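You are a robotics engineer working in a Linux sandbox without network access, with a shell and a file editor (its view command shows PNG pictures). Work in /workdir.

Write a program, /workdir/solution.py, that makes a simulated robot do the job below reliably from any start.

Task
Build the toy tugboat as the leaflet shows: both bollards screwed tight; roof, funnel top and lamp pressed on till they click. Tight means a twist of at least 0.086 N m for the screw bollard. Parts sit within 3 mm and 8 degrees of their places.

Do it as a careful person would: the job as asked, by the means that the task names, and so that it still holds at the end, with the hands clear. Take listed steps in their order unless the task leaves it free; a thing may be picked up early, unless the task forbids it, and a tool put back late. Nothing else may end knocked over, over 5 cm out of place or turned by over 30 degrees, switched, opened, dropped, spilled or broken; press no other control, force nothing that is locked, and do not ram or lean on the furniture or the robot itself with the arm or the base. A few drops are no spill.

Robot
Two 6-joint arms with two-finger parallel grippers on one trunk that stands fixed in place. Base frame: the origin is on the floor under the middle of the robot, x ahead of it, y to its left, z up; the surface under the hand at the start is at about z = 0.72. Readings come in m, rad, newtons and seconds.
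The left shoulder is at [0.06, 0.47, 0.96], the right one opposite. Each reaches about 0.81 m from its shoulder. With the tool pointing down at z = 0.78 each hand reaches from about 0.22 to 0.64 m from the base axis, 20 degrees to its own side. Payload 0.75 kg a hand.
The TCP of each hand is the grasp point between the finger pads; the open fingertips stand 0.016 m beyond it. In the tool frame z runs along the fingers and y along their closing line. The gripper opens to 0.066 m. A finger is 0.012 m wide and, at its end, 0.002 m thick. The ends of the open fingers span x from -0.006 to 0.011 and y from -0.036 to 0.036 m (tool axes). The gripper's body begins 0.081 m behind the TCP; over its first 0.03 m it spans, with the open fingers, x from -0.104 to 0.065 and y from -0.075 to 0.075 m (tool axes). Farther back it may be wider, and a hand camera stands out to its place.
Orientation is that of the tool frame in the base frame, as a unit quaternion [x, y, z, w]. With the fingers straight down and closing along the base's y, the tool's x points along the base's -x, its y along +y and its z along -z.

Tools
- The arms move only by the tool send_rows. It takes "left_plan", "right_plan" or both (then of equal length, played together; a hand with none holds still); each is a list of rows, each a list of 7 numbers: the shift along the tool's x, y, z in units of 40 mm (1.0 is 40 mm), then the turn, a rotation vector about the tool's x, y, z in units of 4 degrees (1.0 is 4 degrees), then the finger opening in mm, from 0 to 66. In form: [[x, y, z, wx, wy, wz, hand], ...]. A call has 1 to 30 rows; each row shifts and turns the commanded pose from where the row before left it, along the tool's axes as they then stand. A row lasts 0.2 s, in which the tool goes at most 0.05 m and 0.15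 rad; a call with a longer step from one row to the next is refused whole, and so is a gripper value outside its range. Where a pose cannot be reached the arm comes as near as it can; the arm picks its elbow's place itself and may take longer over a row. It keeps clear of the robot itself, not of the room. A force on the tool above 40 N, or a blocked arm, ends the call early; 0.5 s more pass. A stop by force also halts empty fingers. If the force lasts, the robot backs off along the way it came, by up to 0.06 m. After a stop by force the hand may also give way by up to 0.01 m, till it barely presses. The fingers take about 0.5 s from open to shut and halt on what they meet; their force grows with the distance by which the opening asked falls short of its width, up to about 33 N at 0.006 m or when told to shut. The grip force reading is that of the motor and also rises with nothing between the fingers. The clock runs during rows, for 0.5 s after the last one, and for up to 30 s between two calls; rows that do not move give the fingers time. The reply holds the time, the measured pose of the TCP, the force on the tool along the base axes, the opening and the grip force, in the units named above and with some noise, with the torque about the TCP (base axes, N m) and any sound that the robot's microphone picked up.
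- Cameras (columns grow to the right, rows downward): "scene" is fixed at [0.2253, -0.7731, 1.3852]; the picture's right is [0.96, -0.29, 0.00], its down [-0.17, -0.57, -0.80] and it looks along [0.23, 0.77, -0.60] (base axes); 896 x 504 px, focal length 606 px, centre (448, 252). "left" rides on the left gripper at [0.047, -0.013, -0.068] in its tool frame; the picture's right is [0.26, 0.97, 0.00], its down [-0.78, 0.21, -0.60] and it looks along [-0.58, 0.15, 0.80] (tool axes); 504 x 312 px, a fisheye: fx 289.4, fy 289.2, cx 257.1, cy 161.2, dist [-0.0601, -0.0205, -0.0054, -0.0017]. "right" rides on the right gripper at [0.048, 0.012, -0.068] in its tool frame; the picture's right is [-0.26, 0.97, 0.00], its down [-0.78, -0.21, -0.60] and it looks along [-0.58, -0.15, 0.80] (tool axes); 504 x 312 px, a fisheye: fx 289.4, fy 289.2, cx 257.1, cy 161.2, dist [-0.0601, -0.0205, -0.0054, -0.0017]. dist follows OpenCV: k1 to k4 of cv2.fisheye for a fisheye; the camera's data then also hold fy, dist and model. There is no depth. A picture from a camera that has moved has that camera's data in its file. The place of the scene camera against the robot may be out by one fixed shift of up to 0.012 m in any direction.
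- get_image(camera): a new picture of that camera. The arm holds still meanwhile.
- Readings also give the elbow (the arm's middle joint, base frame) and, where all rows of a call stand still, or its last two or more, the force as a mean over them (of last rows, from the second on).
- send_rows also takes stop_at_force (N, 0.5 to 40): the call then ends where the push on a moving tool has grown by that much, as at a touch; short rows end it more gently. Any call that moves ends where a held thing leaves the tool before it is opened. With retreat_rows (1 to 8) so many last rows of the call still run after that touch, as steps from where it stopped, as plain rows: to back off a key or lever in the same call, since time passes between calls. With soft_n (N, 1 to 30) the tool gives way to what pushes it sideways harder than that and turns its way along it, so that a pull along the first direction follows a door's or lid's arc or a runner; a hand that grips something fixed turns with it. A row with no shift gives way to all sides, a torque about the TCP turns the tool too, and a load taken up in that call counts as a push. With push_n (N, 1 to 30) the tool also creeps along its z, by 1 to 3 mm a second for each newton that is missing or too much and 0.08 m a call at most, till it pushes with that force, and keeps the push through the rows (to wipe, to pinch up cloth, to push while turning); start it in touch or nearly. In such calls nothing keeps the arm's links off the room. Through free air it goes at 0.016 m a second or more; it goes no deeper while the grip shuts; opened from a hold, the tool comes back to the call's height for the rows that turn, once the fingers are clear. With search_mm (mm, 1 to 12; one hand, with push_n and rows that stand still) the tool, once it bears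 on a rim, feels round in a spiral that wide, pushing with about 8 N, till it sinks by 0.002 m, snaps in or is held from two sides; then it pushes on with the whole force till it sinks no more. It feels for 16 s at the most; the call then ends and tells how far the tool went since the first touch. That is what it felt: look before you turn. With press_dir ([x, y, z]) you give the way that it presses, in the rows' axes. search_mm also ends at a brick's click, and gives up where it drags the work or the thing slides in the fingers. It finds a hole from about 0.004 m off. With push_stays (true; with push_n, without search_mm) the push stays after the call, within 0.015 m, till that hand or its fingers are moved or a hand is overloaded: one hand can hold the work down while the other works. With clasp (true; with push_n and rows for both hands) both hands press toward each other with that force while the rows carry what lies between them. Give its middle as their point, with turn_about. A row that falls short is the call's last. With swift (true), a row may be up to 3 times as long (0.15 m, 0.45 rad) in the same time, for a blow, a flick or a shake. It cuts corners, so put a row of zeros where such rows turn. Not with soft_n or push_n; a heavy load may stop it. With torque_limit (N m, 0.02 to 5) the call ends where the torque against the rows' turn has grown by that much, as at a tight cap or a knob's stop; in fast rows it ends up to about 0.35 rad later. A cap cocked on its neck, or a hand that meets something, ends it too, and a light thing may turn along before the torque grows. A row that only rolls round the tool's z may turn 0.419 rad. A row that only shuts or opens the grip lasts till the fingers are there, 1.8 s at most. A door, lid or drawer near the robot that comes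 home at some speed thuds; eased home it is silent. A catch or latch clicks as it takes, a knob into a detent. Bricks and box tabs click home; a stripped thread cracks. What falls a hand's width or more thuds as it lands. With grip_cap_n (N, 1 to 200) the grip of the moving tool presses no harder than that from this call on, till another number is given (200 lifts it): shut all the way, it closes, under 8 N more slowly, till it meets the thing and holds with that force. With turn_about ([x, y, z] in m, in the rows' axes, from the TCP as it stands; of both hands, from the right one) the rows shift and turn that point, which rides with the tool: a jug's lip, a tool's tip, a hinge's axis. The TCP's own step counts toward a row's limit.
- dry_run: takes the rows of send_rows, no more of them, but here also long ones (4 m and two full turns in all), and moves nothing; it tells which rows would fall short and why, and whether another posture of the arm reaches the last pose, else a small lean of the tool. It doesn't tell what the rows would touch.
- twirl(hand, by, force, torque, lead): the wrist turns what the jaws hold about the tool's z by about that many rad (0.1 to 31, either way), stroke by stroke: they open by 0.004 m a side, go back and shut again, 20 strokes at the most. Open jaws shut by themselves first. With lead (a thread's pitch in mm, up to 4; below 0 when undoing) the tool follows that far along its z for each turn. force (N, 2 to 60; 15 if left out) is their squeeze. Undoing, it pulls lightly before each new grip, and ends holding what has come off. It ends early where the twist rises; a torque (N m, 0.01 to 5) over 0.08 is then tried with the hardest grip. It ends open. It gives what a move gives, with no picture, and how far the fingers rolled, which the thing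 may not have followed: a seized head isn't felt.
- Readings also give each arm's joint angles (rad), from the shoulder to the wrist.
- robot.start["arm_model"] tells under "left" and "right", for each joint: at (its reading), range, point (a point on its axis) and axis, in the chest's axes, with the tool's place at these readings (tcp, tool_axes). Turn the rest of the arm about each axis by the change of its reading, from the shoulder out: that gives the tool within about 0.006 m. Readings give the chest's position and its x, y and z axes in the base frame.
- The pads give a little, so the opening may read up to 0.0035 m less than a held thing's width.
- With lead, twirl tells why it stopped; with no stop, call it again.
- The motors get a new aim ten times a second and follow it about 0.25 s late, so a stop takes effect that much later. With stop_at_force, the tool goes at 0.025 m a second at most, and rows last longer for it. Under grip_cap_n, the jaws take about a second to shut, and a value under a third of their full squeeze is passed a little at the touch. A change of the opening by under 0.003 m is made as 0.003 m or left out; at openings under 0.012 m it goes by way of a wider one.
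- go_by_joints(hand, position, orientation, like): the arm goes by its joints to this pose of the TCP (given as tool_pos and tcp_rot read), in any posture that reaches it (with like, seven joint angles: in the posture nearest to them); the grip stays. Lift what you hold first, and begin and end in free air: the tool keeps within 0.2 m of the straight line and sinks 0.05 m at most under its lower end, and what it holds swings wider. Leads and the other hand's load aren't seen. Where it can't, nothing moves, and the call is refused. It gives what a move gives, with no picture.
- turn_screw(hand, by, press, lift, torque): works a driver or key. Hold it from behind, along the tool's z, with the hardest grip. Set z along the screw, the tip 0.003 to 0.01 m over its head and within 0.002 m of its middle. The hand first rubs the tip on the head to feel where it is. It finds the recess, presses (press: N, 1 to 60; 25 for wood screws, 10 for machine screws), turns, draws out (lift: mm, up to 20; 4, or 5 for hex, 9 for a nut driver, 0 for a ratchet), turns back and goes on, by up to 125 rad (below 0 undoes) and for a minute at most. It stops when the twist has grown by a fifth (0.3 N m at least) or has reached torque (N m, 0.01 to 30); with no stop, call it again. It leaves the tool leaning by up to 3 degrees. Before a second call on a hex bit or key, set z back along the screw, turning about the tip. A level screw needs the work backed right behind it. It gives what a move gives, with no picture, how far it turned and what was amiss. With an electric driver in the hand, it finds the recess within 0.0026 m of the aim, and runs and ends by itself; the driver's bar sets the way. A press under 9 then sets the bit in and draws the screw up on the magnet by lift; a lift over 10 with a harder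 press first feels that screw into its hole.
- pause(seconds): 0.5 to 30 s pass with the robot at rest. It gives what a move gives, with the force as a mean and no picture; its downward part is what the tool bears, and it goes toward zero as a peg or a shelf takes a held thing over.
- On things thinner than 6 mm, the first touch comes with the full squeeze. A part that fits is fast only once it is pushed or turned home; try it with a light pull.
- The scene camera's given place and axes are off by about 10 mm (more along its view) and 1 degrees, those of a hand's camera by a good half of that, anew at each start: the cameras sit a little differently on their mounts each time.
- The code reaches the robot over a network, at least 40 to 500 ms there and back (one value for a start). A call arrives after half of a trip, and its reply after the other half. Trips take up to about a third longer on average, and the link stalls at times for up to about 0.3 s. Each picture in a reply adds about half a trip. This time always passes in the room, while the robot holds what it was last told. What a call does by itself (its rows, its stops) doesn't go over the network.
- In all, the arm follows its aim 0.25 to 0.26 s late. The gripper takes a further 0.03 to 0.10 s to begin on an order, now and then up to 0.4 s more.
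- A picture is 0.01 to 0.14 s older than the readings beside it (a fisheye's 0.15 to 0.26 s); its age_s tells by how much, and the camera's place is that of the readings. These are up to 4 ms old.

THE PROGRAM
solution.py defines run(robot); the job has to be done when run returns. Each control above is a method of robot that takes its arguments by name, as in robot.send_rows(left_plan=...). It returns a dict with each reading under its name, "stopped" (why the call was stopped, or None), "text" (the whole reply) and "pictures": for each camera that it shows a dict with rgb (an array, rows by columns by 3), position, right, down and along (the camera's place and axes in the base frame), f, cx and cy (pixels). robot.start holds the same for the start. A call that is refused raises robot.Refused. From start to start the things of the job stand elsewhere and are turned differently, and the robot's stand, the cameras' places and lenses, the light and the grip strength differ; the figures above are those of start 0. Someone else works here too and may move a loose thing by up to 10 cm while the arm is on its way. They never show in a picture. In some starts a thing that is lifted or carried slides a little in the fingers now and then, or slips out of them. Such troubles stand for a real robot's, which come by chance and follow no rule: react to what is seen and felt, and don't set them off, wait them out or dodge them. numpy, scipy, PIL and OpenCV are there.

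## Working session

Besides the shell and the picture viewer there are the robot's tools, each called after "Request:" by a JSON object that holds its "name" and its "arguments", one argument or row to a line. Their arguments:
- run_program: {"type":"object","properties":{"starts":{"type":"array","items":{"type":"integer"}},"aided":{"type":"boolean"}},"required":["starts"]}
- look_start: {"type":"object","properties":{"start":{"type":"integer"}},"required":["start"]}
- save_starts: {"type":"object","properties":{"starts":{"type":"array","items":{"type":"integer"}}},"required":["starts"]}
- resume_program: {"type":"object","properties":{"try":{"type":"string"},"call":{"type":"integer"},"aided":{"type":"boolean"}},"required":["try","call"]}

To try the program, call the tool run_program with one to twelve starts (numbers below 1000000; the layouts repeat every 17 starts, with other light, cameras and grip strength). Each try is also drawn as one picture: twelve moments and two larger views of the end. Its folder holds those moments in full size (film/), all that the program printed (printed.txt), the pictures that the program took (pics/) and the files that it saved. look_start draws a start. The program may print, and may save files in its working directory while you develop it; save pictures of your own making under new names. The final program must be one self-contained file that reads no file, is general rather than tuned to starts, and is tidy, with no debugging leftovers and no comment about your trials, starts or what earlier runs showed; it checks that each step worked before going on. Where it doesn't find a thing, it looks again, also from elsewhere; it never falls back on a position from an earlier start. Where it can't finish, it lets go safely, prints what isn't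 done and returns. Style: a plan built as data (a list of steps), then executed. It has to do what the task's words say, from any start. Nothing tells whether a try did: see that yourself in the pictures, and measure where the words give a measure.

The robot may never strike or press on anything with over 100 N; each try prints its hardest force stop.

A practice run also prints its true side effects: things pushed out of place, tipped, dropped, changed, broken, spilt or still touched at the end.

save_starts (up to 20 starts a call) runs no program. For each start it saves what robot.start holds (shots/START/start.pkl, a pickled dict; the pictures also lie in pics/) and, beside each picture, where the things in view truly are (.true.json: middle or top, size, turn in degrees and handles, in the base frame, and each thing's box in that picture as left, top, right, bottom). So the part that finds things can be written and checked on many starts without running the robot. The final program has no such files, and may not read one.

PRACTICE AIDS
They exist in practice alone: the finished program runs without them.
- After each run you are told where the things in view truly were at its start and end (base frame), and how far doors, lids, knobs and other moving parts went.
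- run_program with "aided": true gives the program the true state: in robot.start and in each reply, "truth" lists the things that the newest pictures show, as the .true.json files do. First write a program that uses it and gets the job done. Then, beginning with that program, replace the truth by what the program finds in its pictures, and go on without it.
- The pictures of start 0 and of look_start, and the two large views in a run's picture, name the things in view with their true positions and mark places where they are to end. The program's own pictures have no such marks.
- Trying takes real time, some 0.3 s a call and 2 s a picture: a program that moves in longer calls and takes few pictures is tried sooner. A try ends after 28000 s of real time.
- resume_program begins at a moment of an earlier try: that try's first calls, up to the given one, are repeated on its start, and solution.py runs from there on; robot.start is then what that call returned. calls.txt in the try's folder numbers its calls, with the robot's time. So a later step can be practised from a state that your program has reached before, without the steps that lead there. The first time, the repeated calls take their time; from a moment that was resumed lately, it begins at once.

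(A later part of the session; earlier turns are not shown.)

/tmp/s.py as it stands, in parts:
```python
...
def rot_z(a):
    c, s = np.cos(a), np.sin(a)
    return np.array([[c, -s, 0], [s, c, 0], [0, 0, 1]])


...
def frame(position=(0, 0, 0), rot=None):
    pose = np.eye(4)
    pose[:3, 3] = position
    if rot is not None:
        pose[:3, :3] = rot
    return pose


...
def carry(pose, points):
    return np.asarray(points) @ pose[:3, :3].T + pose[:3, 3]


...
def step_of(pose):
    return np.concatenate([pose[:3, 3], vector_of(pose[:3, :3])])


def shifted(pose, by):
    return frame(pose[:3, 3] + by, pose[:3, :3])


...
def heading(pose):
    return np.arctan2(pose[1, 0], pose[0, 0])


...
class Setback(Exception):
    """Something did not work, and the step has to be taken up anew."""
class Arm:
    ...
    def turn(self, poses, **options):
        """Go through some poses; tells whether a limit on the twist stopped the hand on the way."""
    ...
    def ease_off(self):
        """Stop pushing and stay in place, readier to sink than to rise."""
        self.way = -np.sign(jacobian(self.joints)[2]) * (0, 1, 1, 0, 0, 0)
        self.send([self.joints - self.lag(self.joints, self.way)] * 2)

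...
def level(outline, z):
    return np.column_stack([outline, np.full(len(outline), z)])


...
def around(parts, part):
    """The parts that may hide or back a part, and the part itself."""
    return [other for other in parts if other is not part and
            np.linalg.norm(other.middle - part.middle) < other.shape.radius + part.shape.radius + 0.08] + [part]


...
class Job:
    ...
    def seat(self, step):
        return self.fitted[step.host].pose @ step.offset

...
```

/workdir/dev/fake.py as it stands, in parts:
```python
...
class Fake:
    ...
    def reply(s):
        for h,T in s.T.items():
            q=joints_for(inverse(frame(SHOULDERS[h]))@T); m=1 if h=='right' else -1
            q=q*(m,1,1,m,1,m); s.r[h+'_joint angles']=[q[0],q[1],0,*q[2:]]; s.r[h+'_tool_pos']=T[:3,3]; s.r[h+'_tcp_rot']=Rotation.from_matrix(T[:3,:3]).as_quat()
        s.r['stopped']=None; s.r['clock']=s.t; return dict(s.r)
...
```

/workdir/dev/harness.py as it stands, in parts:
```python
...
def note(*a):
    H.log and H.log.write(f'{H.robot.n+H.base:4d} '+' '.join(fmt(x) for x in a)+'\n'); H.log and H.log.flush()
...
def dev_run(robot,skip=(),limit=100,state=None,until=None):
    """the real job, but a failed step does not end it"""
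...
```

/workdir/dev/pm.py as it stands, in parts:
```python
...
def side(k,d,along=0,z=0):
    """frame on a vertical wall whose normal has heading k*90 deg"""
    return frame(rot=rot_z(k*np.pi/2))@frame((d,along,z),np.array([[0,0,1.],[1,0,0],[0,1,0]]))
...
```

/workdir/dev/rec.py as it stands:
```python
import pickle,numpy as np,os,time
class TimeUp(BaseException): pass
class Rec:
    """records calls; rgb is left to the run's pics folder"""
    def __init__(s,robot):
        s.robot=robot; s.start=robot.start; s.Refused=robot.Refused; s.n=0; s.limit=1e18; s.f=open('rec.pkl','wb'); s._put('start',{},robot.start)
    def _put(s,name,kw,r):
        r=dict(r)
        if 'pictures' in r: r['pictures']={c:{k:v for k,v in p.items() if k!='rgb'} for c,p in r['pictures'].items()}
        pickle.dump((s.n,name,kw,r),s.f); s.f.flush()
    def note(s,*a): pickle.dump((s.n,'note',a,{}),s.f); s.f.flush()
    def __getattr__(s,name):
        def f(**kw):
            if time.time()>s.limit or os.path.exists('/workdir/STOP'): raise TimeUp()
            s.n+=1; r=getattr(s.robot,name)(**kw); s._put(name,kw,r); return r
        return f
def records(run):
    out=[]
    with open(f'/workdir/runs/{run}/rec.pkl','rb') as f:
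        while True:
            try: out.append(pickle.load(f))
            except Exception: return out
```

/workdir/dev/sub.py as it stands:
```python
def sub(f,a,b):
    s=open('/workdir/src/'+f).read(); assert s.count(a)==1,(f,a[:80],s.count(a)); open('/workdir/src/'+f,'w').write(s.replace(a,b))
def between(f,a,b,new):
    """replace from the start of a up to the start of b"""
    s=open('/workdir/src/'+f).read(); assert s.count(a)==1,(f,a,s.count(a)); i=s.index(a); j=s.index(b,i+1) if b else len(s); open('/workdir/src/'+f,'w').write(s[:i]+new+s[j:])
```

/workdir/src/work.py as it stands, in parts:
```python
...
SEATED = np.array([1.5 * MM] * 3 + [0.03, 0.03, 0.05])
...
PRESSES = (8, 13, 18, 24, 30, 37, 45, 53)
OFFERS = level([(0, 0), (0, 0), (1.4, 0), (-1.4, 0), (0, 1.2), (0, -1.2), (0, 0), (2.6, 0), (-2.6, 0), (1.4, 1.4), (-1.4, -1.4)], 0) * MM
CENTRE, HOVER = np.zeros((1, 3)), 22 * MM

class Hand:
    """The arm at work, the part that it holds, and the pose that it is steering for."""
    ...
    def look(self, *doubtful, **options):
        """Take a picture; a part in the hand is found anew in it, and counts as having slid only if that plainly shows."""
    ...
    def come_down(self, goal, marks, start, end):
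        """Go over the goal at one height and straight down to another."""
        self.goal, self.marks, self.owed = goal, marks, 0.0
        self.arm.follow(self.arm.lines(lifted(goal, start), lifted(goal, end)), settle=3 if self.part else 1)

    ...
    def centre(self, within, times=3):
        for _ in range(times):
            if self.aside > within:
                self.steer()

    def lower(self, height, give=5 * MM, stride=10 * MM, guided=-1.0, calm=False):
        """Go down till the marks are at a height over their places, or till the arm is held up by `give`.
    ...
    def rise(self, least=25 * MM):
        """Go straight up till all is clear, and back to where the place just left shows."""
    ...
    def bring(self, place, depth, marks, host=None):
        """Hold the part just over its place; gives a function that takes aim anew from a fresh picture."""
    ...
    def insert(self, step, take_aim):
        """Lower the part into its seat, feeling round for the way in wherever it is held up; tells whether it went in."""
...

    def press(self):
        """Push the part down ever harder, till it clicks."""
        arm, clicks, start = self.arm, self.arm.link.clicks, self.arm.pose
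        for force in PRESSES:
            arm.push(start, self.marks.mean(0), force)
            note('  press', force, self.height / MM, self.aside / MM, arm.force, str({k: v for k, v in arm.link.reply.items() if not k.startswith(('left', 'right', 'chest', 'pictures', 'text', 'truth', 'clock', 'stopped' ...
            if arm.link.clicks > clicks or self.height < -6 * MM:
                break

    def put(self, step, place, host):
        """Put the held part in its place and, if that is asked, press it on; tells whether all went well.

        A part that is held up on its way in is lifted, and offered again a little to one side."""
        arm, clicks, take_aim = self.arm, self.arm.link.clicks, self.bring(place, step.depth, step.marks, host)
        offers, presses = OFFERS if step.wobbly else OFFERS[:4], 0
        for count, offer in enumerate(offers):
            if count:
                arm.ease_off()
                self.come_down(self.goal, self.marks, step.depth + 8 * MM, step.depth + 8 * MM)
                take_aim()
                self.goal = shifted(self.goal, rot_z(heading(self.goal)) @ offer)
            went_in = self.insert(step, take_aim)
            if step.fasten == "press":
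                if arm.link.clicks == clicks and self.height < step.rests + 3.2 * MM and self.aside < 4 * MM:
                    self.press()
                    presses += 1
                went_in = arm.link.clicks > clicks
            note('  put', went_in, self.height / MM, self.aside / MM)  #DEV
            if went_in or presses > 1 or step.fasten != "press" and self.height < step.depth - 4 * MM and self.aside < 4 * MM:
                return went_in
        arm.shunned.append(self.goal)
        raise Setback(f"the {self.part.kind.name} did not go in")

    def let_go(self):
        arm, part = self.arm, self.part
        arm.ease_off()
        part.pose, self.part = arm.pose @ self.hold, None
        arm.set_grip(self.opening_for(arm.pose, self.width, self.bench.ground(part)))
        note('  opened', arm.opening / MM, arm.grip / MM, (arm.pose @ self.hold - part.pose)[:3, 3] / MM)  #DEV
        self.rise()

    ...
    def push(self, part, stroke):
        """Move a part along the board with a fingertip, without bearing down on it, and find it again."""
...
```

```bash
cd /workdir/dev; python3 - <<'EOF'
from harness import *
from rec import records
names=set()
for n,name,kw,r in records('041_start322'):
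    if name!='note':
        names|={x['name'] for x in r.get('truth',[])}
        if n in(892,898,904,928,1120,1123): print(n,name,[(x['name'],x.get('centre')) for x in r.get('truth',[])])
print(names)
EOF
sed -n 100,290p ../src/bench.py
```

```text
892 get_image [('ballast weight', [0.511, 0.068, 0.756]), ('ballast weight', [0.51, 0.003, 0.756]), ('toy tug deck', [0.51, 0.023, 0.781]), ('toy tug cabin', [0.51, 0.024, 0.821]), ('wheelhouse', [0.51, -0.003, 0.832]), ('red funnel ring', [0.51, 0.05, 0.849]), ('white funnel ring', [0.51, 0.049, 0.835]), ('red funnel ring', [0.51, 0.049, 0.821]), ('toy mast', [0.51, -0.003, 0.89]), ('pennant', [0.51, 0.009, 0.892]), ('life ring', [0.476, 0.1, 0.783]), ('toy barrel', [0.538, -0.049, 0.792]), ('life ring', [0.547, 0.098, 0.783]), ('toy barrel', [0.481, -0.047, 0.792]), ('paddle wheel', [0.582, 0.265, 0.751]), ('screw bollard', [0.511, 0.132, 0.788])]
898 get_image [('ballast weight', [0.511, 0.068, 0.756]), ('ballast weight', [0.51, 0.003, 0.756]), ('toy tug deck', [0.51, 0.023, 0.781]), ('toy tug cabin', [0.51, 0.024, 0.821]), ('wheelhouse', [0.51, -0.003, 0.832]), ('red funnel ring', [0.51, 0.05, 0.849]), ('white funnel ring', [0.51, 0.049, 0.835]), ('red funnel ring', [0.51, 0.049, 0.821]), ('toy mast', [0.51, -0.003, 0.89]), ('pennant', [0.51, 0.009, 0.892]), ('life ring', [0.476, 0.1, 0.783]), ('toy barrel', [0.538, -0.049, 0.792]), ('life ring', [0.547, 0.098, 0.783]), ('toy barrel', [0.481, -0.047, 0.792]), ('paddle wheel', [0.582, 0.265, 0.751]), ('screw bollard', [0.511, 0.132, 0.788])]
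904 get_image [('ballast weight', [0.511, 0.068, 0.756]), ('ballast weight', [0.51, 0.003, 0.756]), ('toy tug deck', [0.51, 0.023, 0.781]), ('toy tug cabin', [0.51, 0.024, 0.821]), ('wheelhouse', [0.51, -0.003, 0.832]), ('red funnel ring', [0.51, 0.05, 0.849]), ('white funnel ring', [0.51, 0.049, 0.835]), ('red funnel ring', [0.51, 0.049, 0.821]), ('toy mast', [0.51, -0.003, 0.89]), ('pennant', [0.51, 0.009, 0.892]), ('life ring', [0.476, 0.1, 0.783]), ('toy barrel', [0.538, -0.049, 0.792]), ('life ring', [0.547, 0.098, 0.783]), ('toy barrel', [0.481, -0.047, 0.792]), ('paddle wheel', [0.582, 0.265, 0.751]), ('screw bollard', [0.511, 0.132, 0.788])]
928 get_image [('ballast weight', [0.511, 0.068, 0.756]), ('ballast weight', [0.51, 0.003, 0.756]), ('toy tug deck', [0.51, 0.023, 0.781]), ('toy tug cabin', [0.51, 0.024, 0.821]), ('wheelhouse', [0.51, -0.003, 0.832]), ('red funnel ring', [0.51, 0.05, 0.849]), ('white funnel ring', [0.51, 0.049, 0.835]), ('red funnel ring', [0.51, 0.049, 0.821]), ('toy mast', [0.511, -0.003, 0.89]), ('pennant', [0.511, 0.009, 0.892]), ('life ring', [0.476, 0.1, 0.783]), ('toy barrel', [0.538, -0.048, 0.792]), ('life ring', [0.547, 0.098, 0.783]), ('toy barrel', [0.481, -0.047, 0.792]), ('paddle wheel', [0.582, 0.265, 0.751]), ('screw bollard', [0.511, 0.132, 0.788])]
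1120 get_image [('ballast weight', [0.512, 0.068, 0.756]), ('ballast weight', [0.511, 0.003, 0.756]), ('toy tug deck', [0.511, 0.024, 0.781]), ('toy tug cabin', [0.512, 0.024, 0.821]), ('wheelhouse', [0.512, -0.002, 0.832]), ('red funnel ring', [0.511, 0.05, 0.849]), ('white funnel ring', [0.512, 0.05, 0.835]), ('red funnel ring', [0.512, 0.05, 0.821]), ('toy mast', [0.512, -0.002, 0.89]), ('pennant', [0.514, 0.01, 0.892]), ('life ring', [0.477, 0.1, 0.783]), ('toy barrel', [0.539, -0.048, 0.792]), ('life ring', [0.547, 0.099, 0.783]), ('toy barrel', [0.482, -0.047, 0.792]), ('paddle wheel', [0.582, 0.265, 0.751]), ('screw bollard', [0.511, 0.132, 0.788])]
1123 send_rows [('ballast weight', [0.512, 0.068, 0.756]), ('ballast weight', [0.511, 0.004, 0.756]), ('toy tug deck', [0.511, 0.024, 0.781]), ('toy tug cabin', [0.512, 0.024, 0.821]), ('wheelhouse', [0.512, -0.002, 0.832]), ('red funnel ring', [0.511, 0.05, 0.849]), ('white funnel ring', [0.512, 0.05, 0.835]), ('red funnel ring', [0.512, 0.05, 0.821]), ('toy mast', [0.512, -0.001, 0.89]), ('pennant', [0.514, 0.011, 0.892]), ('life ring', [0.477, 0.1, 0.783]), ('toy barrel', [0.539, -0.048, 0.792]), ('life ring', [0.547, 0.099, 0.783]), ('toy barrel', [0.482, -0.047, 0.792]), ('paddle wheel', [0.582, 0.265, 0.751]), ('screw bollard', [0.511, 0.132, 0.788])]
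{'white funnel ring', 'wheelhouse', 'toy tug deck', 'paddle wheel', 'toy tug cabin', 'red funnel ring', 'life ring', 'toy mast', 'screw bollard', 'pennant', 'ballast weight', 'toy barrel'}
    def climb(self, arm):
        """Raise an empty hand over all that may stand on the table unseen."""
        short = BOARD_TOP + UNKNOWN.shape.high[2] + 0.015 - carry(arm.pose, hand_points(arm, arm.opening))[:, 2].min()
        if short > 0.01:
            self.go(arm, raised(arm, arm.joints, arm.pose[2, 3] + short), self.ground())

    def park(self, arm):
        if self.missing:
            self.climb(arm)
        self.go(arm, arm.rest, self.ground(wary=bool(self.missing)))

    def go(self, arm, joints, ground, load=NOTHING):
        """Take an arm to some joint angles; fingers that are to open wider do so only at the end."""
        arm.trim, grip = np.eye(4), arm.grip
        points = np.concatenate([hand_points(arm, arm.opening if len(load) else min(grip, arm.opening)), load])
        if np.abs(joints - arm.joints).max() > 2e-3:
            path = low_route(arm, ground, joints, points) if len(load) else None
            if path is None:
                stops = route(arm, ground, joints, points)
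                path = np.concatenate([arm.path_to(a, b) for a, b in zip(stops, stops[1:])])
            else: note('  low route', len(path), np.array([arm.pose_at(q)[2, 3] - BOARD_TOP for q in path[::2]]) / MM)  #DEV
            arm.get_in_step()
            arm.grip = grip if grip < arm.opening + 3 * MM else arm.opening
            arm.follow(path, settle=2)
        arm.set_grip(grip)

    def look(self, arm, *doubtful, spread=DRIFT, host=None):
        """Take a picture, and correct the arm's reading by the parts in it that are not in doubt.

        The places of the boat and of the `host` are corrected too, and a loose part that is plainly not there counts as lost."""
        shot, poses = Shot(arm, arm.photograph()), {part: part.pose for part in self.parts}
        boat = [part for part in self.parts if part.fitted and part is not self.board]
        plays = {part: play(part) for part in self.parts if part not in doubtful}
        shares, motion = register(shot, self.parts, plays, boat, spread, (8, 4, 2))
        shot.shares = {part: share for part, (share, count) in shares.items() if count >= 40}
        shot.moved = step_of(inverse(motion @ poses[host]) @ host.pose) if host else None  #DEV
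        for part, pose in poses.items():
            part.pose = part.pose if part is host else motion @ pose if part in boat else pose
        shot.moved = shot.moved, 'boat', step_of(inverse(self.board.pose @ inverse(BOARD_IN_HULL)) @ self.hull.pose)[[0, 1, 5]] / (MM, MM, np.pi / 180)  #DEV
        arm.trim = shot.camera @ inverse(arm.mount) @ inverse(arm.pose) @ arm.trim
        shot.quality = np.median(list(shot.shares.values()) or [0])  #DEV
        if np.median(list(shot.shares.values()) or [0]) > 0.45:
            for part, share in shot.shares.items():
                if share < 0.2 and not part.fitted and agreement([shot], around(self.parts, part), part) < 0.12:
                    note('  audit', part.kind.name, share, shot)  #DEV
                    self.lose(part)
        return shot

    def visit(self, arm, target, distances):
        """Bring the camera before a spot from several sides in turn."""
        ground, eyes = self.ground(wary=True), []
        self.climb(arm)
        for distance in distances:
            for further in (0.0, 0.04, 0.08, 0.13):
                joints = viewpoint(arm, ground, target, distance + further, eyes)
                if joints is not None:
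                    arm.grip = WIDE_OPEN
                    self.travel(arm, joints, ground)
                    eyes.append((arm.pose @ arm.mount)[:3, 3])
                    yield
                    break

    def overview(self, arm, aside=0.0):
        shots = []
        for x, tilt, opening in OVERVIEWS:
            pose = frame((x, (aside - 0.03) * arm.mirror, 1.04), tool_turn(0, np.radians(tilt)))
            if not shots or np.abs(arm.joints_at(pose) - arm.joints).max() > 0.05:
                self.travel(arm, arm.joints_at(pose), self.ground(wary=True))
            arm.set_grip(opening * MM)
            shots.append(Shot(arm, arm.photograph()))
        return shots

    def find_big(self, kind, shots, layers):
        """Find the hull or the deck in pictures that do not yet agree with each other."""
        pose, trials = layers.guesses(kind, 0, 1)[0][1], []
        for turn in (0, np.pi):
            parts = [Part(kind, spun(pose, turn, pose[:3, 3])) for _ in shots]
            scores = [np.prod(fit([shot], [part], [part], ROUGH, (20, 14, 10, 6, 3, 2))) for shot, part in zip(shots, parts)]
            trials.append((sum(scores), parts[np.argmax(scores)].pose))
        pose = max(trials, key=lambda trial: trial[0])[1]
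        return Part(kind, frame((*pose[:2, 3], BOARD_TOP), rot_z(heading(pose))))

    def get_bearings(self, arm):
        """Calibrate an arm on the hull and the deck, from another place if they do not show well."""
        for aside in (0.0, -0.08, 0.06):
            arm.base, arm.zero = arm.shoulder.copy(), np.zeros(6)
            shots, parts = self.overview(arm, aside), self.parts
            if find_mount(arm, shots) < 0.5:
                continue
            if not parts:
                layers = Layers(shots, [], (0.1, -0.4), (0.75, 0.4), 4 * MM, BOARD_TOP)
                parts = [self.find_big(kind, shots, layers) for kind in (HULL, DECK_PLATE)]
            for shot in shots:
                align(shot, parts)
            if np.median(calibrate(shots, parts, [] if self.parts else parts, (20, 14, 10, 7, 5, 3))) > 0.4:
                self.parts, self.hull, self.hull.fitted = parts, parts[0], True
                return shots
        raise Setback("the hull and the deck do not show")

    def survey(self):
        """Look the whole table over with both hands, calibrating them on the way, and find the parts."""
        self.parts, self.missing, self.hull, everything = [], list(KIT), None, []
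        for arm in self.arms:
            shots = self.get_bearings(arm)
            for count, (ahead, aside) in enumerate(SURVEY):
                for _ in self.visit(arm, self.hull.pose[:3, 3] + (ahead, 0.015 - aside * arm.mirror, 0.01), (0.28, 0.22)):
                    shots.append(Shot(arm, arm.photograph()))
                    if count < 2:
                        align(shots[-1], self.parts)
                        calibrate(shots, self.parts, [], (10, 5))
            everything += shots
            for part in self.parts:
                turn_about(nearest(everything, part.middle, 6), self.parts, part)
        calibrate(everything, self.parts, self.parts, (8, 5, 3))
        self.board = Part(BOARD, self.hull.pose @ BOARD_IN_HULL)
        self.board.fitted = True
        self.parts.append(self.board)
        middle = self.hull.pose[:2, 3]
        for usual in (True, False):
            doubtful = self.search(everything, middle - (0.3, 0.42), middle + (0.2, 0.45), SURE, usual)
        calibrate(everything, self.parts, self.parts, (5, 3, 2))
        self.check(doubtful)
        self.seek(everywhere=True)

    def search(self, shots, low, high, least, usual=False, fallen=False):
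        """Find missing parts in pictures of a patch of the table; gives the doubtful finds.

        They lie as they usually do, or flat in any way; if they have `fallen`, they may also lie propped on something."""
        if not self.missing or not shots:
            return []
        layers, doubtful = Layers(shots, self.parts, low, high, 2 * MM), []
        found = [suspect for kind in dict.fromkeys(self.missing) for rest in range(len(kind.rests))
                 if kind is not DECK_PLATE and (not usual or rest == (kind is LAMP))
                 for suspect in suspects(layers, shots, self.parts, kind, rest, self.missing.count(kind), usual)]
        for kind in dict.fromkeys(self.missing if fallen else ()):
            if all(worth < PLAIN for worth, part in found if part.kind is kind):
                found += leaners(layers, shots, self.parts, kind)
        found = [(worth, part) for worth, part in found if worth > PLAIN or not self.haunts(part)]
        for worth, part in sorted(found, key=lambda suspect: -suspect[0]):
            if worth > LIKELY - 0.15 and part.kind in self.missing and not any(overlap(part, other) for other in self.parts + doubtful):
                if worth > least:
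                    part.merit = worth  #DEV
                    note('  found', part.kind.name, worth, part.middle / MM, np.degrees(lean(part.pose)))  #DEV
                    self.add(part)
                else:
                    note('  doubtful', part.kind.name, worth, part.middle / MM, np.degrees(lean(part.pose)))  #DEV
                    doubtful.append(part)
        return doubtful

    def search_round(self, spot, reach, distances, least):
        arms = self.arms[::1 if spot[1] < 0 else -1]
        for arm in arms:
            shots = [self.look(arm) for _ in self.visit(arm, spot, distances)]
            note('  seek', spot / MM, [kind.name for kind in self.missing], *shots)  #DEV
            if len(shots) > 1:
                return self.search(shots, spot[:2] - reach, spot[:2] + reach, least, fallen=True)
        return []

    def check(self, doubtful):
        """Take a close look at the likeliest of some doubtful finds."""
        for part in doubtful[:3]:
            if part.kind in self.missing:
                self.search_round(part.middle, part.shape.radius + 0.04, (0.2, 0.18, 0.18), FAIR)

    def seek(self, everywhere=False):
        """Look for the missing parts where they were last seen, and then, if asked, all over the table."""
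        spots = [self.hull.pose[:3, 3] + (x, y, 0.01) for y in (0.1, -0.08, 0.29, -0.27) for x in (-0.13, 0.07)] * everywhere
        while self.missing and (self.leads or spots):
            self.check(self.search_round((self.leads or spots).pop(0), 0.15, (0.28, 0.24, 0.22), SURE))
        self.leads = []
        for ghost in self.ghosts[::-1] * everywhere:
            if ghost.kind in self.missing:
                self.add(ghost)

    def haunts(self, part):
        """Whether a part lies where an earlier find could not be gripped, which may have been a picture on the leaflet."""
        return any(ghost.kind is part.kind and overlap(part, ghost) for ghost in self.ghosts)

    def add(self, part):
        self.missing.remove(part.kind)
        self.parts.append(part)

    def lose(self, part, spot=None):
        """Forget where a part is, and note where to look for it first."""
        if part in self.parts:
            self.parts.remove(part)
            self.missing.append(part.kind)
            self.leads.append(np.append((part.middle if spot is None else spot)[:2], BOARD_TOP + 0.015))
```

```bash
cd /workdir; cat src/scene.py | sed -n 1,215p
```

```text
from space import *
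# ---------------------------------------------------------------- what the cameras tell

FLAT = np.array([30 * MM, 30 * MM, 1e-6, 1e-6, 1e-6, 1.0])
LEANING = np.array([6 * MM] * 3 + [0.2] * 3)
SLACK = np.array([0.35 * MM] * 3 + [0.002] * 3)
IN_CRADLE = np.array([1 * MM, 1 * MM, 1e-6, 1e-6, 1e-6, 0.008])
ARM_SPREAD = np.array([0.01] * 3 + [0.03] * 3 + [0.001] + [0.03] * 5)
KNUCKLES = {side: Shape().box((-32, 29), sorted((side * 9, side * 45)), (-81, -39), "finger").done() for side in (-1, 1)}


class Shot:
    """A picture with the joint angles at which it was taken."""

    def __init__(self, arm, picture):
        self.arm, self.picture, self.joints, self.opening = arm, picture, arm.joints.copy(), arm.opening
        self.slack, self.masks = np.eye(4), None
        self.slack = inverse(self.camera) @ arm.trim @ self.camera
        board = picture.board_colour()
        arm.board_colour = arm.board_colour if board is None else board
        picture.sort_hues(arm.board_colour)

    @property
    def camera(self):
        return self.arm.base @ linkage(self.joints + self.arm.zero)[2] @ self.arm.mount @ self.slack

    def hand(self, shapes=FINGERS):
        tool = self.camera @ inverse(self.arm.mount)
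        return [(shape, tool @ frame((0, side * self.opening / 2, 0))) for side, shape in shapes.items()]

    def sketch(self, bodies):
        """The distance and the hue of the bodies at every third pixel."""
        cells = np.stack(np.meshgrid(*(np.arange(1, size, 3) for size in self.picture.size)), -1)
        depth, _, _, hue = render(self.camera, bodies, self.picture.rays(cells.reshape(-1, 2)))
        return depth.reshape(cells.shape[:2]), hue.reshape(cells.shape[:2])

    def guard(self, held=False):
        """The pixels that the hand may cover; a held part is seen up to the very fingers."""
        if self.masks is None:
            masks = [np.isfinite(self.sketch(self.hand(shapes))[0]).repeat(3, 0).repeat(3, 1) for shapes in (KNUCKLES, FINGERS)]
            self.masks = [cv2.dilate(mask.astype(np.uint8), np.ones((9, 9))) > 0 for mask in (masks[0] | masks[1], masks[0])]
        return self.masks[held]

    def shows(self, point):
        seen = carry(inverse(self.camera), point)
        pixel = self.picture.project(seen)
        return seen[2] > 0 and self.picture.holds(pixel, 8) and not self.guard()[int(pixel[1]), int(pixel[0])]

    def edges(self, parts, wanted, reach, spacing=3.0, held=False):
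        bodies = [(part.shape, part.pose) for part in parts] + self.hand()
        found = expected_edges(self.picture, self.camera, bodies, [parts.index(part) for part in wanted], spacing, self.guard(held))
        return [(part, match_edges(self.picture, edges, reach)) for part, edges in zip(wanted, found) if len(edges.depth)]


def in_frame(terms, pose, target):
    """Turn derivatives by a motion in the frame `pose` into those by a motion in the frame `target`."""
    local = inverse(target) @ pose
    shift = terms[:, :3] @ local[:3, :3].T
    return np.hstack([shift, terms[:, 3:] @ local[:3, :3].T + cross(local[:3, 3], shift)])


def find_mount(arm, shots):
    """Work out how the camera sits on the hand from the outlines of the fingers."""
    shifts = (np.array(list(np.ndindex(15, 15, 19))) - (7, 7, 9)) * (2, 2, 2.5) * MM
    score, arm.mount = np.zeros(len(shifts)), arm.nominal_mount

    def outlines(shot):
        fingers = [(shape, frame((0, side * shot.opening / 2, 0))) for side, shape in FINGERS.items()]
        found = expected_edges(shot.picture, arm.mount, fingers, (0, 1), 3.0)
        return [(inverse(arm.mount) @ pose, edges.only(edges.border)) for (_, pose), edges in zip(fingers, found)]

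    for shot in shots:
        grey = np.log(shot.picture.soft.max(2) + 5)
        bright = cv2.GaussianBlur(np.clip(grey, *np.percentile(grey, (20, 50))), (0, 0), 1.5)
        for _, edges in outlines(shot):
            edges = edges.only((edges.points[:, 2] > -0.025) & (np.arange(len(edges.depth)) % 2 == 0))
            for way in (-1, 1):
                points = shot.picture.rays(edges.pixels + way * 6 * edges.normals) * edges.depth[:, None]
                cell = np.clip(shot.picture.project(points - shifts[:, None]).astype(int), 0, shot.picture.size - 1)
                score += way * bright[cell[..., 1], cell[..., 0]] @ np.sign(edges.step[:, 0])
    arm.mount = arm.nominal_mount @ frame(shifts[score.argmax()])
    prior = np.diag(np.repeat([0.01, 0.015], 3) ** -2.0)
    for reach in (12, 8, 6, 4, 3, 2, 2):
        normal, pull, fits = prior.copy(), prior @ step_of(inverse(arm.nominal_mount) @ arm.mount), []
        for shot in shots:
            for local, edges in outlines(shot):
                miss, slope, weight = edge_terms(shot.picture, local, match_edges(shot.picture, edges, reach), max(0.6, 0.35 * reach))
                slope = -in_frame(slope, local, np.eye(4))
                normal, pull = normal + slope.T @ (slope * weight[:, None]), pull + slope.T @ (weight * miss)
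                fits.extend((np.abs(miss) < 0.8) & (weight > 0))
        arm.mount = arm.mount @ nudge(-np.linalg.solve(normal, pull))
    return np.mean(fits)


def calibrate(shots, parts, loose, reaches):
    """Adjust the arms, the pictures and the loose parts together till the parts' edges fit all pictures."""
    arms = list(dict.fromkeys(shot.arm for shot in shots))
    places, size = {}, 0
    for thing, count in [(arm, 12) for arm in arms] + [(thing, 6) for thing in shots + loose]:
        places[thing], size = np.arange(size, size + count), size + count
    for reach in reaches:
        found = [(shot, part, edges) for shot in shots for part, edges in shot.edges(parts, parts, reach, 4.0 + reach / 4)]
        for scale in (max(0.8, 0.6 * reach), max(0.6, 0.3 * reach)):
            spread, pull = np.zeros(size), np.zeros(size)
            for arm in arms:
                spread[places[arm]], pull[places[arm]] = ARM_SPREAD, np.append(step_of(inverse(arm.shoulder) @ arm.base), arm.zero)
            for shot in shots:
                spread[places[shot]], pull[places[shot]] = SLACK * max(1, reach / 6), step_of(shot.slack)
            for part in loose:
                spread[places[part]] = FLAT * (0.2, 0.2, 1, 1, 1, 0.2)
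            normal, pull, chains, fits = np.diag(spread ** -2), pull / spread ** 2, {}, {shot: [0] for shot in shots}
            for shot in shots:
                axes, pivots, _ = linkage(shot.joints + shot.arm.zero)
                joints = np.hstack([cross(pivots, axes), axes])
                chains[shot] = shot.camera, np.vstack([np.eye(6), joints]).T
            for shot, part, edges in found:
                camera, chain = chains[shot]
                miss, slope, weight = edge_terms(shot.picture, inverse(camera) @ part.pose, edges, scale)
                terms = [-in_frame(slope, part.pose, shot.arm.base) @ chain, -in_frame(slope, part.pose, camera)]
                index = [places[shot.arm], places[shot]]
                if part in loose:
                    terms.append(in_frame(slope, part.pose, frame(part.pose[:3, 3])))
                    index.append(places[part])
                terms, index, weight = np.hstack(terms), np.concatenate(index), weight / max(1, reach / 3) ** 2
                normal[np.ix_(index, index)] += terms.T @ (terms * weight[:, None])
                pull[index] += terms.T @ (weight * miss)
                fits[shot].extend((np.abs(miss) < 0.8) & (weight > 0))
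            step = -np.linalg.solve(normal, pull)
            for arm in arms:
                arm.base, arm.zero = arm.base @ nudge(step[places[arm][:6]]), arm.zero + step[places[arm][6:]]
            for shot in shots:
                shot.slack = shot.slack @ nudge(step[places[shot]])
            for part in loose:
                part.pose = frame(part.pose[:3, 3] + step[places[part][:3]], rot_of(step[places[part][3:]]) @ part.pose[:3, :3])
    return np.array([np.mean(fits[shot]) for shot in shots])


def fit(shots, parts, moving, spread, reaches, about=None, held=False):
    """Move some parts as one body till their edges fit the pictures; gives the share of edges that do, and their number."""
    about = frame(moving[0].middle) if about is None else about
    first, total, fits = [part.pose for part in moving], np.zeros(6), []
    for reach in reaches:
        found = [(shot, shot.camera, part, edges) for shot in shots for part, edges in shot.edges(parts, moving, reach, 2.0, held)]
        for scale in (max(0.8, 0.6 * reach), max(0.7, 0.4 * reach), max(0.6, 0.25 * reach)):
            normal, pull, fits = np.diag(spread ** -2.0), total / spread ** 2, []
            doubt = max(1, reach / 2) * max(1, sum(len(entry[3].depth) for entry in found) / 300)
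            for shot, camera, part, edges in found:
                miss, slope, weight = edge_terms(shot.picture, inverse(camera) @ part.pose, edges, scale)
                slope, weight = in_frame(slope, part.pose, shifted(about, about[:3, :3] @ total[:3])), weight / doubt
                normal, pull = normal + slope.T @ (slope * weight[:, None]), pull + slope.T @ (weight * miss)
                fits.extend((np.abs(miss) < 0.9) & (weight > 0))
            total = total - np.linalg.solve(normal, pull)
            for part, pose in zip(moving, first):
                part.pose = about @ nudge(total) @ inverse(about) @ pose
    for part, pose in zip(moving, first):
        if part.kind.repeats == ROUND:
            part.pose = part.pose @ frame(rot=rot_z(-step_of(inverse(pose) @ part.pose)[5]))
    return np.sum(fits) / (len(fits) + 5), len(fits)


def register(shot, parts, plays, boat, spread, reaches):
    """Move the camera of a picture, the parts of the boat as one, and each known part within its play, till their edges fit.

    Gives for each part that shows the share of its edges that fit and their number, and the motion of the boat."""
    known, slack, keel = list(plays), shot.slack, frame(boat[0].middle)
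    first, middles = [part.pose for part in known], [frame(part.middle) for part in known]
    spreads = np.concatenate([spread, IN_CRADLE, *plays.values()])
    total, shares = np.zeros(len(spreads)), {}
    for reach in reaches:
        found, shares = shot.edges(parts, known, reach, 2.0), {}
        for scale in (max(0.8, 0.6 * reach), max(0.7, 0.4 * reach), max(0.6, 0.25 * reach)):
            firm = spreads ** -2.0 * np.where(np.arange(len(spreads)) < 12, 1, max(1, reach / 3) ** 2)
            normal, pull, camera = np.diag(firm), total * firm, shot.camera
            for part, edges in found:
                miss, slope, weight = edge_terms(shot.picture, inverse(camera) @ part.pose, edges, scale)
                terms = np.hstack([-in_frame(slope, part.pose, camera), in_frame(slope, part.pose, keel) * (part in boat),
                                   in_frame(slope, part.pose, frame(part.middle))])
                index = np.append(np.arange(12), np.arange(12, 18) + 6 * known.index(part))
                shares[part] = np.mean((np.abs(miss) < 0.9) & (weight > 0)), len(miss)
                weight = weight / max(1, reach / 2) / (1 + len(miss) / 150)
                normal[np.ix_(index, index)] += terms.T @ (terms * weight[:, None])
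                pull[index] += terms.T @ (weight * miss)
            total = total - np.linalg.solve(normal, pull)
            shot.slack, motion = slack @ nudge(total[:6]), keel @ nudge(total[6:12]) @ inverse(keel)
            for part, pose, middle, step in zip(known, first, middles, total.reshape(-1, 6)[2:]):
                part.pose = (motion if part in boat else np.eye(4)) @ middle @ nudge(step) @ inverse(middle) @ pose
    return shares, motion


def align(shot, parts):
    """Turn the camera of a picture till the colours of known parts roughly fall where they show."""
    _, hue = shot.sketch([(part.shape, part.pose) for part in parts])
    hue = np.where(cv2.dilate((hue >= 0).astype(np.uint8), np.ones((13, 13))) > 0, np.maximum(hue, HUE_OF["teal"]), -1)
    row, column = np.nonzero((hue >= 0) & ~shot.guard()[1::3, 1::3])
    row, column = (index[::len(index) // 1200 + 1] for index in (row, column))
    if len(row) < 200:
        return
    rays, best = shot.picture.rays(np.column_stack([column, row]) * 3 + 1), np.zeros(3)
    for step, count in ((0.03, 9), (0.01, 7)):
        turns = best + (np.array(list(np.ndindex(count, count, count))) - count // 2) * step
        pixels = shot.picture.project(rays @ Rotation.from_rotvec(turns).as_matrix())
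        cell = np.clip(pixels.astype(int), 0, shot.picture.size - 1)
        odds = shot.picture.odds[cell[..., 1] // 2, cell[..., 0] // 2, hue[row, column]]
        seen = shot.picture.holds(pixels) & ~shot.guard()[cell[..., 1], cell[..., 0]]
        best = turns[((odds * seen).sum(1) / (seen.sum(1) + 30) - 300 * (turns ** 2).sum(1)).argmax()]
    shot.slack = shot.slack @ frame(rot=rot_of(best))


class Layers:
    """What the pictures show at a few heights over a patch of the table, leaving out the parts that are known."""

    LEVELS = np.array([4, 11, 19, 32]) * MM
    patterns = {}

    def __init__(self, shots, parts, low, high, cell, floor=TABLE_TOP):
```

```bash
cd /workdir; grep -c TRIAL runs/*/log.txt | grep -v ":0"; grep -h TRIAL runs/03[0-3]*/log.txt | head -70; for d in runs/0[34]*; do [ -f $d/log.txt ] && awk -v d=$d '/STEP/{on=($0~/STEP (roof|funnel top)/); if(on) printf "\n%s %s: ",substr(d,6),$3} on&&/press /{printf "p%s(%.1f,%.1f)%s ",$3,$4,$5,($0~/snap/?"*":"")} on&&/put /{printf "[%s %.1f] ",substr($3,1,1),$4} on&&/!!/{printf "!!%s ",substr($0,20,40)}' $d/log.txt; done | cut -c1-230 | grep -v "^$" | awk 'length>0' | grep "F \|!!\|p37\|p45"
```

```text
runs/034_start18/log.txt:4
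runs/034_start20/log.txt:4
runs/034_start24/log.txt:4
runs/034_start27/log.txt:4
runs/034_start28/log.txt:4
runs/034_start29/log.txt:4
runs/034_start30/log.txt:4
034_start18 roof: !! 14 [522.0 -184.2 777.1] !!f injected drop 
034_start28 roof: !! 6 [561.5 -250.1 826.3] !!f injected drop 
034_start29 roof: !! 9 [559.8 -72.8 890.8] !!f injected drop 
034_start29 roof: [F 17.3] [F 18.2] [F 18.5] [F 18.1] !!f the roof did not go in !!f something is in the way of the roof 
034_start29 roof: !!f the right arm was stopped: stopped in  
034_start31 roof: !!f the roof is not where it was 
```

```bash
cd /workdir; grep TRIAL runs/034*/log.txt | sed 's/runs.034_//; s/.log.txt//'; for d in runs/0[34]*; do [ -f $d/log.txt ] && awk -v d=$d '/STEP/{on=($0~/STEP (roof|funnel top)/); if(on) printf "\n%s %s: ",substr(d,6),$3} on&&/press /{printf "p%s(%.1f,%.1f)%s ",$3,$4,$5,($0~/snap/?"*":"")} on&&/put /{printf "[%s %.1f] ",substr($3,1,1),$4} on&&/!!/{printf "!!%s ",substr($0,20,40)}' $d/log.txt; done | cut -c1-230 | grep -o "[a-z]*: .*\*" | awk '{print $1,$NF}' | sed 's/(.*//' | sort | uniq -c
```

```text
start18: 596   TRIAL right [0.3 0.6 21.7] [0.3 0.8 2.9] 0.22
start18: 607   TRIAL right [-1.6 -0.9 20.5] [0.7 0.8 7.7] 0.33
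start18: 618   TRIAL right [-0.1 -0.4 18.6] [-0.2 -0.3 7.4] 0.45
start18: 629   TRIAL right [0.2 -0.1 21.7] [0.0 0.5 7.3] 0.49
start20: 425   TRIAL right [0.3 -0.3 18.4] [0.1 0.2 10.1] 0.25
start20: 433   TRIAL right [-0.2 -0.2 19.3] [0.7 0.7 4.4] 0.25
start20: 439   TRIAL right [0.3 -0.1 15.8] [-0.9 -0.4 3.5] 0.25
start20: 447   TRIAL right [0.1 0.2 20.1] [-0.8 0.1 3.6] 0.22
start24: 359   TRIAL right [-0.1 0.4 11.1] [-1.0 0.7 8.6] 0.31
start24: 366   TRIAL right [-0.1 -0.2 17.6] [-1.2 0.3 8.7] 0.32
start24: 374   TRIAL right [0.0 0.4 22.5] [-0.8 1.4 8.5] 0.34
start24: 383   TRIAL right [-0.1 0.3 16.1] [-0.9 0.4 8.7] 0.34
start27:1028   TRIAL right [-0.3 -0.2 12.1] [-1.0 -1.3 6.0] 0.50
start27:1039   TRIAL right [-0.1 -0.4 18.2] [0.3 -0.4 5.8] 0.72
start27:1049   TRIAL right [0.1 0.1 14.9] [0.8 0.4 5.7] 0.63
start27:1062   TRIAL right [0.3 -0.2 19.3] [0.5 -0.3 5.5] 0.84
start28: 397   TRIAL right [-0.3 0.0 15.7] [-1.4 -2.8 1.6] 0.61
start28: 407   TRIAL right [-0.2 0.3 18.8] [-0.7 -0.3 2.7] 0.63
start28: 418   TRIAL right [-0.7 -0.6 20.6] [-0.1 -1.8 7.7] 0.60
start28: 425   TRIAL right [-0.3 -0.1 18.6] [0.7 -1.7 7.3] 0.59
start29: 567   TRIAL right [0.5 -0.1 15.3] [-1.6 0.6 0.9] 0.10
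start29: 578   TRIAL right [-0.4 0.2 12.0] [-0.2 0.7 7.4] 0.10
start29: 586   TRIAL right [-0.3 0.1 20.4] [-1.1 -0.0 7.8] 0.10
start29: 591   TRIAL right [0.3 0.2 17.3] [0.0 0.8 7.8] 0.11
start30: 393   TRIAL left [-0.2 -0.4 17.9] [-0.2 -0.1 4.7] 0.23
start30: 402   TRIAL left [0.1 0.3 16.8] [-0.6 0.3 4.1] 0.24
start30: 412   TRIAL left [-0.3 0.2 20.7] [-1.5 1.0 1.6] 0.24
start30: 421   TRIAL left [-0.2 0.1 19.8] [-1.3 0.4 4.0] 0.25
      1 funnel: p13
      4 funnel: p18
      8 funnel: p24
      5 funnel: p30
      1 funnel: p8
      3 roof: p18
     15 roof: p24
     10 roof: p30
```

```bash
cd /workdir; cat >> dev/harness.py <<'EOF'
def lamp_scan():
    real,done=Hand.put,[]
    def put(self,step,place,host):
        if step.wobbly and not done:
            done.append(1); take_aim=self.bring(place,step.depth,step.marks,host); goal=self.goal; turn=rot_z(heading(goal))
            rel=lambda: turn.T@(carry(self.arm.pose,self.marks)-carry(goal,self.marks))[0]/MM
            note('  SCAN',self.arm.side,'tilt',np.degrees(np.arctan2(-goal[2,0],-goal[2,2])),'hold',step_of(frame(-PAD)@self.hold@frame((0,0,9.5*MM)))[:3]/MM)
            for k,d in enumerate((0,-1.5,1.5,-3,3,-4.5,-0.75,0.75,-2.25,2.25,-3.75)):
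                self.goal=shifted(goal,turn@(d*MM,0,0))
                if k: self.arm.ease_off(); self.come_down(self.goal,self.marks,step.depth+6*MM,step.depth+6*MM)
                self.centre(0.5*MM,5); a=rel()
                self.lower(step.rests+1.5*MM,3*MM,5*MM,calm=True)
                note('  TRIAL',d,a,rel())
            self.arm.ease_off(); self.come_down(goal,self.marks,step.depth+9*MM,step.depth+9*MM); take_aim()
            note('  SCANNED',turn.T@(carry(self.goal,self.marks)-carry(goal,self.marks))[0]/MM)
            self.rise()
        return real(self,step,place,host)
    Hand.put=put
EOF
cat > /tmp/e3.py <<'EOF'
import sys; sys.path.insert(0,'/workdir/dev')
from sub import *
between('work.py','    def press(self):','    def let_go(self):','''    def press(self):
        """Push the part down ever harder, till it clicks or something gives way."""
        arm, clicks, start = self.arm, self.arm.link.clicks, self.arm.pose
        for force in PRESSES:
            try:
                arm.push(start, self.marks.mean(0), force)
            except Setback:
                if arm.link.clicks == clicks:
                    raise
            note('  press', force, self.height / MM, self.aside / MM, arm.force, str({k: v for k, v in arm.link.reply.items() if not k.startswith(('left', 'right', 'chest', 'pictures', 'text', 'truth', 'clock', 'stopped'))}))  #DEV
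            if arm.link.clicks > clicks or self.height < -6 * MM:
                break

    def left_behind(self, seat):
        """Whether the fingers have slid down a part that has stayed in its seat."""
        arm, part = self.arm, self.part
        arm.ease_off()
        shot, shares = self.bench.look(arm, part), []
        for part.pose in (arm.pose @ self.hold, seat):
            shares.append(fit([shot], around(self.bench.parts, part), [part], SEATED, (6, 4, 2), held=True)[0])
        note('  left behind?', shares, self.height / MM, arm.opening / MM, shot)  #DEV
        return self.emptied or self.height > -4 * MM or shares[1] > shares[0]

    def put(self, step, place, host):
        """Put the held part in its place and, if that is asked, press it on; tells whether all went well.

        A part that is held up on its way in is lifted, and offered again a little to one side."""
        arm, clicks, take_aim = self.arm, self.arm.link.clicks, self.bring(place, step.depth, step.marks, host)
        balked = []
        for offer in GROPING if step.wobbly else OFFERS:
            if balked:
                arm.ease_off()
                self.come_down(self.goal, self.marks, step.depth + 8 * MM, step.depth + 8 * MM)
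                take_aim()
            self.goal = shifted(self.goal, rot_z(heading(self.goal)) @ offer)
            went_in = self.insert(step, take_aim)
            note('  put', went_in, self.height / MM, self.aside / MM)  #DEV
            low = min(step.rests + 3.2 * MM, np.median(balked) - 3.5 * MM if balked and step.wobbly else 1)
            if step.fasten != "press":
                if went_in or self.height < step.depth - 4 * MM and self.aside < 4 * MM:
                    return went_in
            elif arm.link.clicks > clicks or self.height < low and self.aside < 4 * MM:
                if arm.link.clicks == clicks:
                    self.press()
                if arm.link.clicks > clicks or self.left_behind(place()):
                    return arm.link.clicks > clicks
                break
            balked.append(self.height)
        arm.shunned.append(self.goal)
        raise Setback(f"the {self.part.kind.name} did not go in")

''')
sub('work.py','''OFFERS = level([(0, 0), (0, 0), (1.4, 0), (-1.4, 0), (0, 1.2), (0, -1.2), (0, 0), (2.6, 0), (-2.6, 0), (1.4, 1.4), (-1.4, -1.4)], 0) * MM
''','''OFFERS = level([(0, 0), (0, 0), (1.4, 0), (-1.4, 0)], 0) * MM
GROPING = level([(-0.5, 0), (-2, 0), (1, 0), (-3.3, 0), (-1, 1), (-1, -1), (2.4, 0), (-4.5, 0), (-2.5, 1), (-2.5, -1), (0.5, 1), (0.5, -1)], 0) * MM
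''')
EOF
python3 /tmp/e3.py; cat > solution.py <<'EOF'
import sys; sys.path[:0]=['/workdir/dev']
from harness import *
def run(robot):
    lamp_scan()
    dev_run(robot, limit=120, skip=('weight','bollard','barrel','ring','funnel'), until='lamp')
EOF
python3 -c "
import sys; sys.path[:0]=['/workdir/dev']
import harness"
```

```text
(no output)
```

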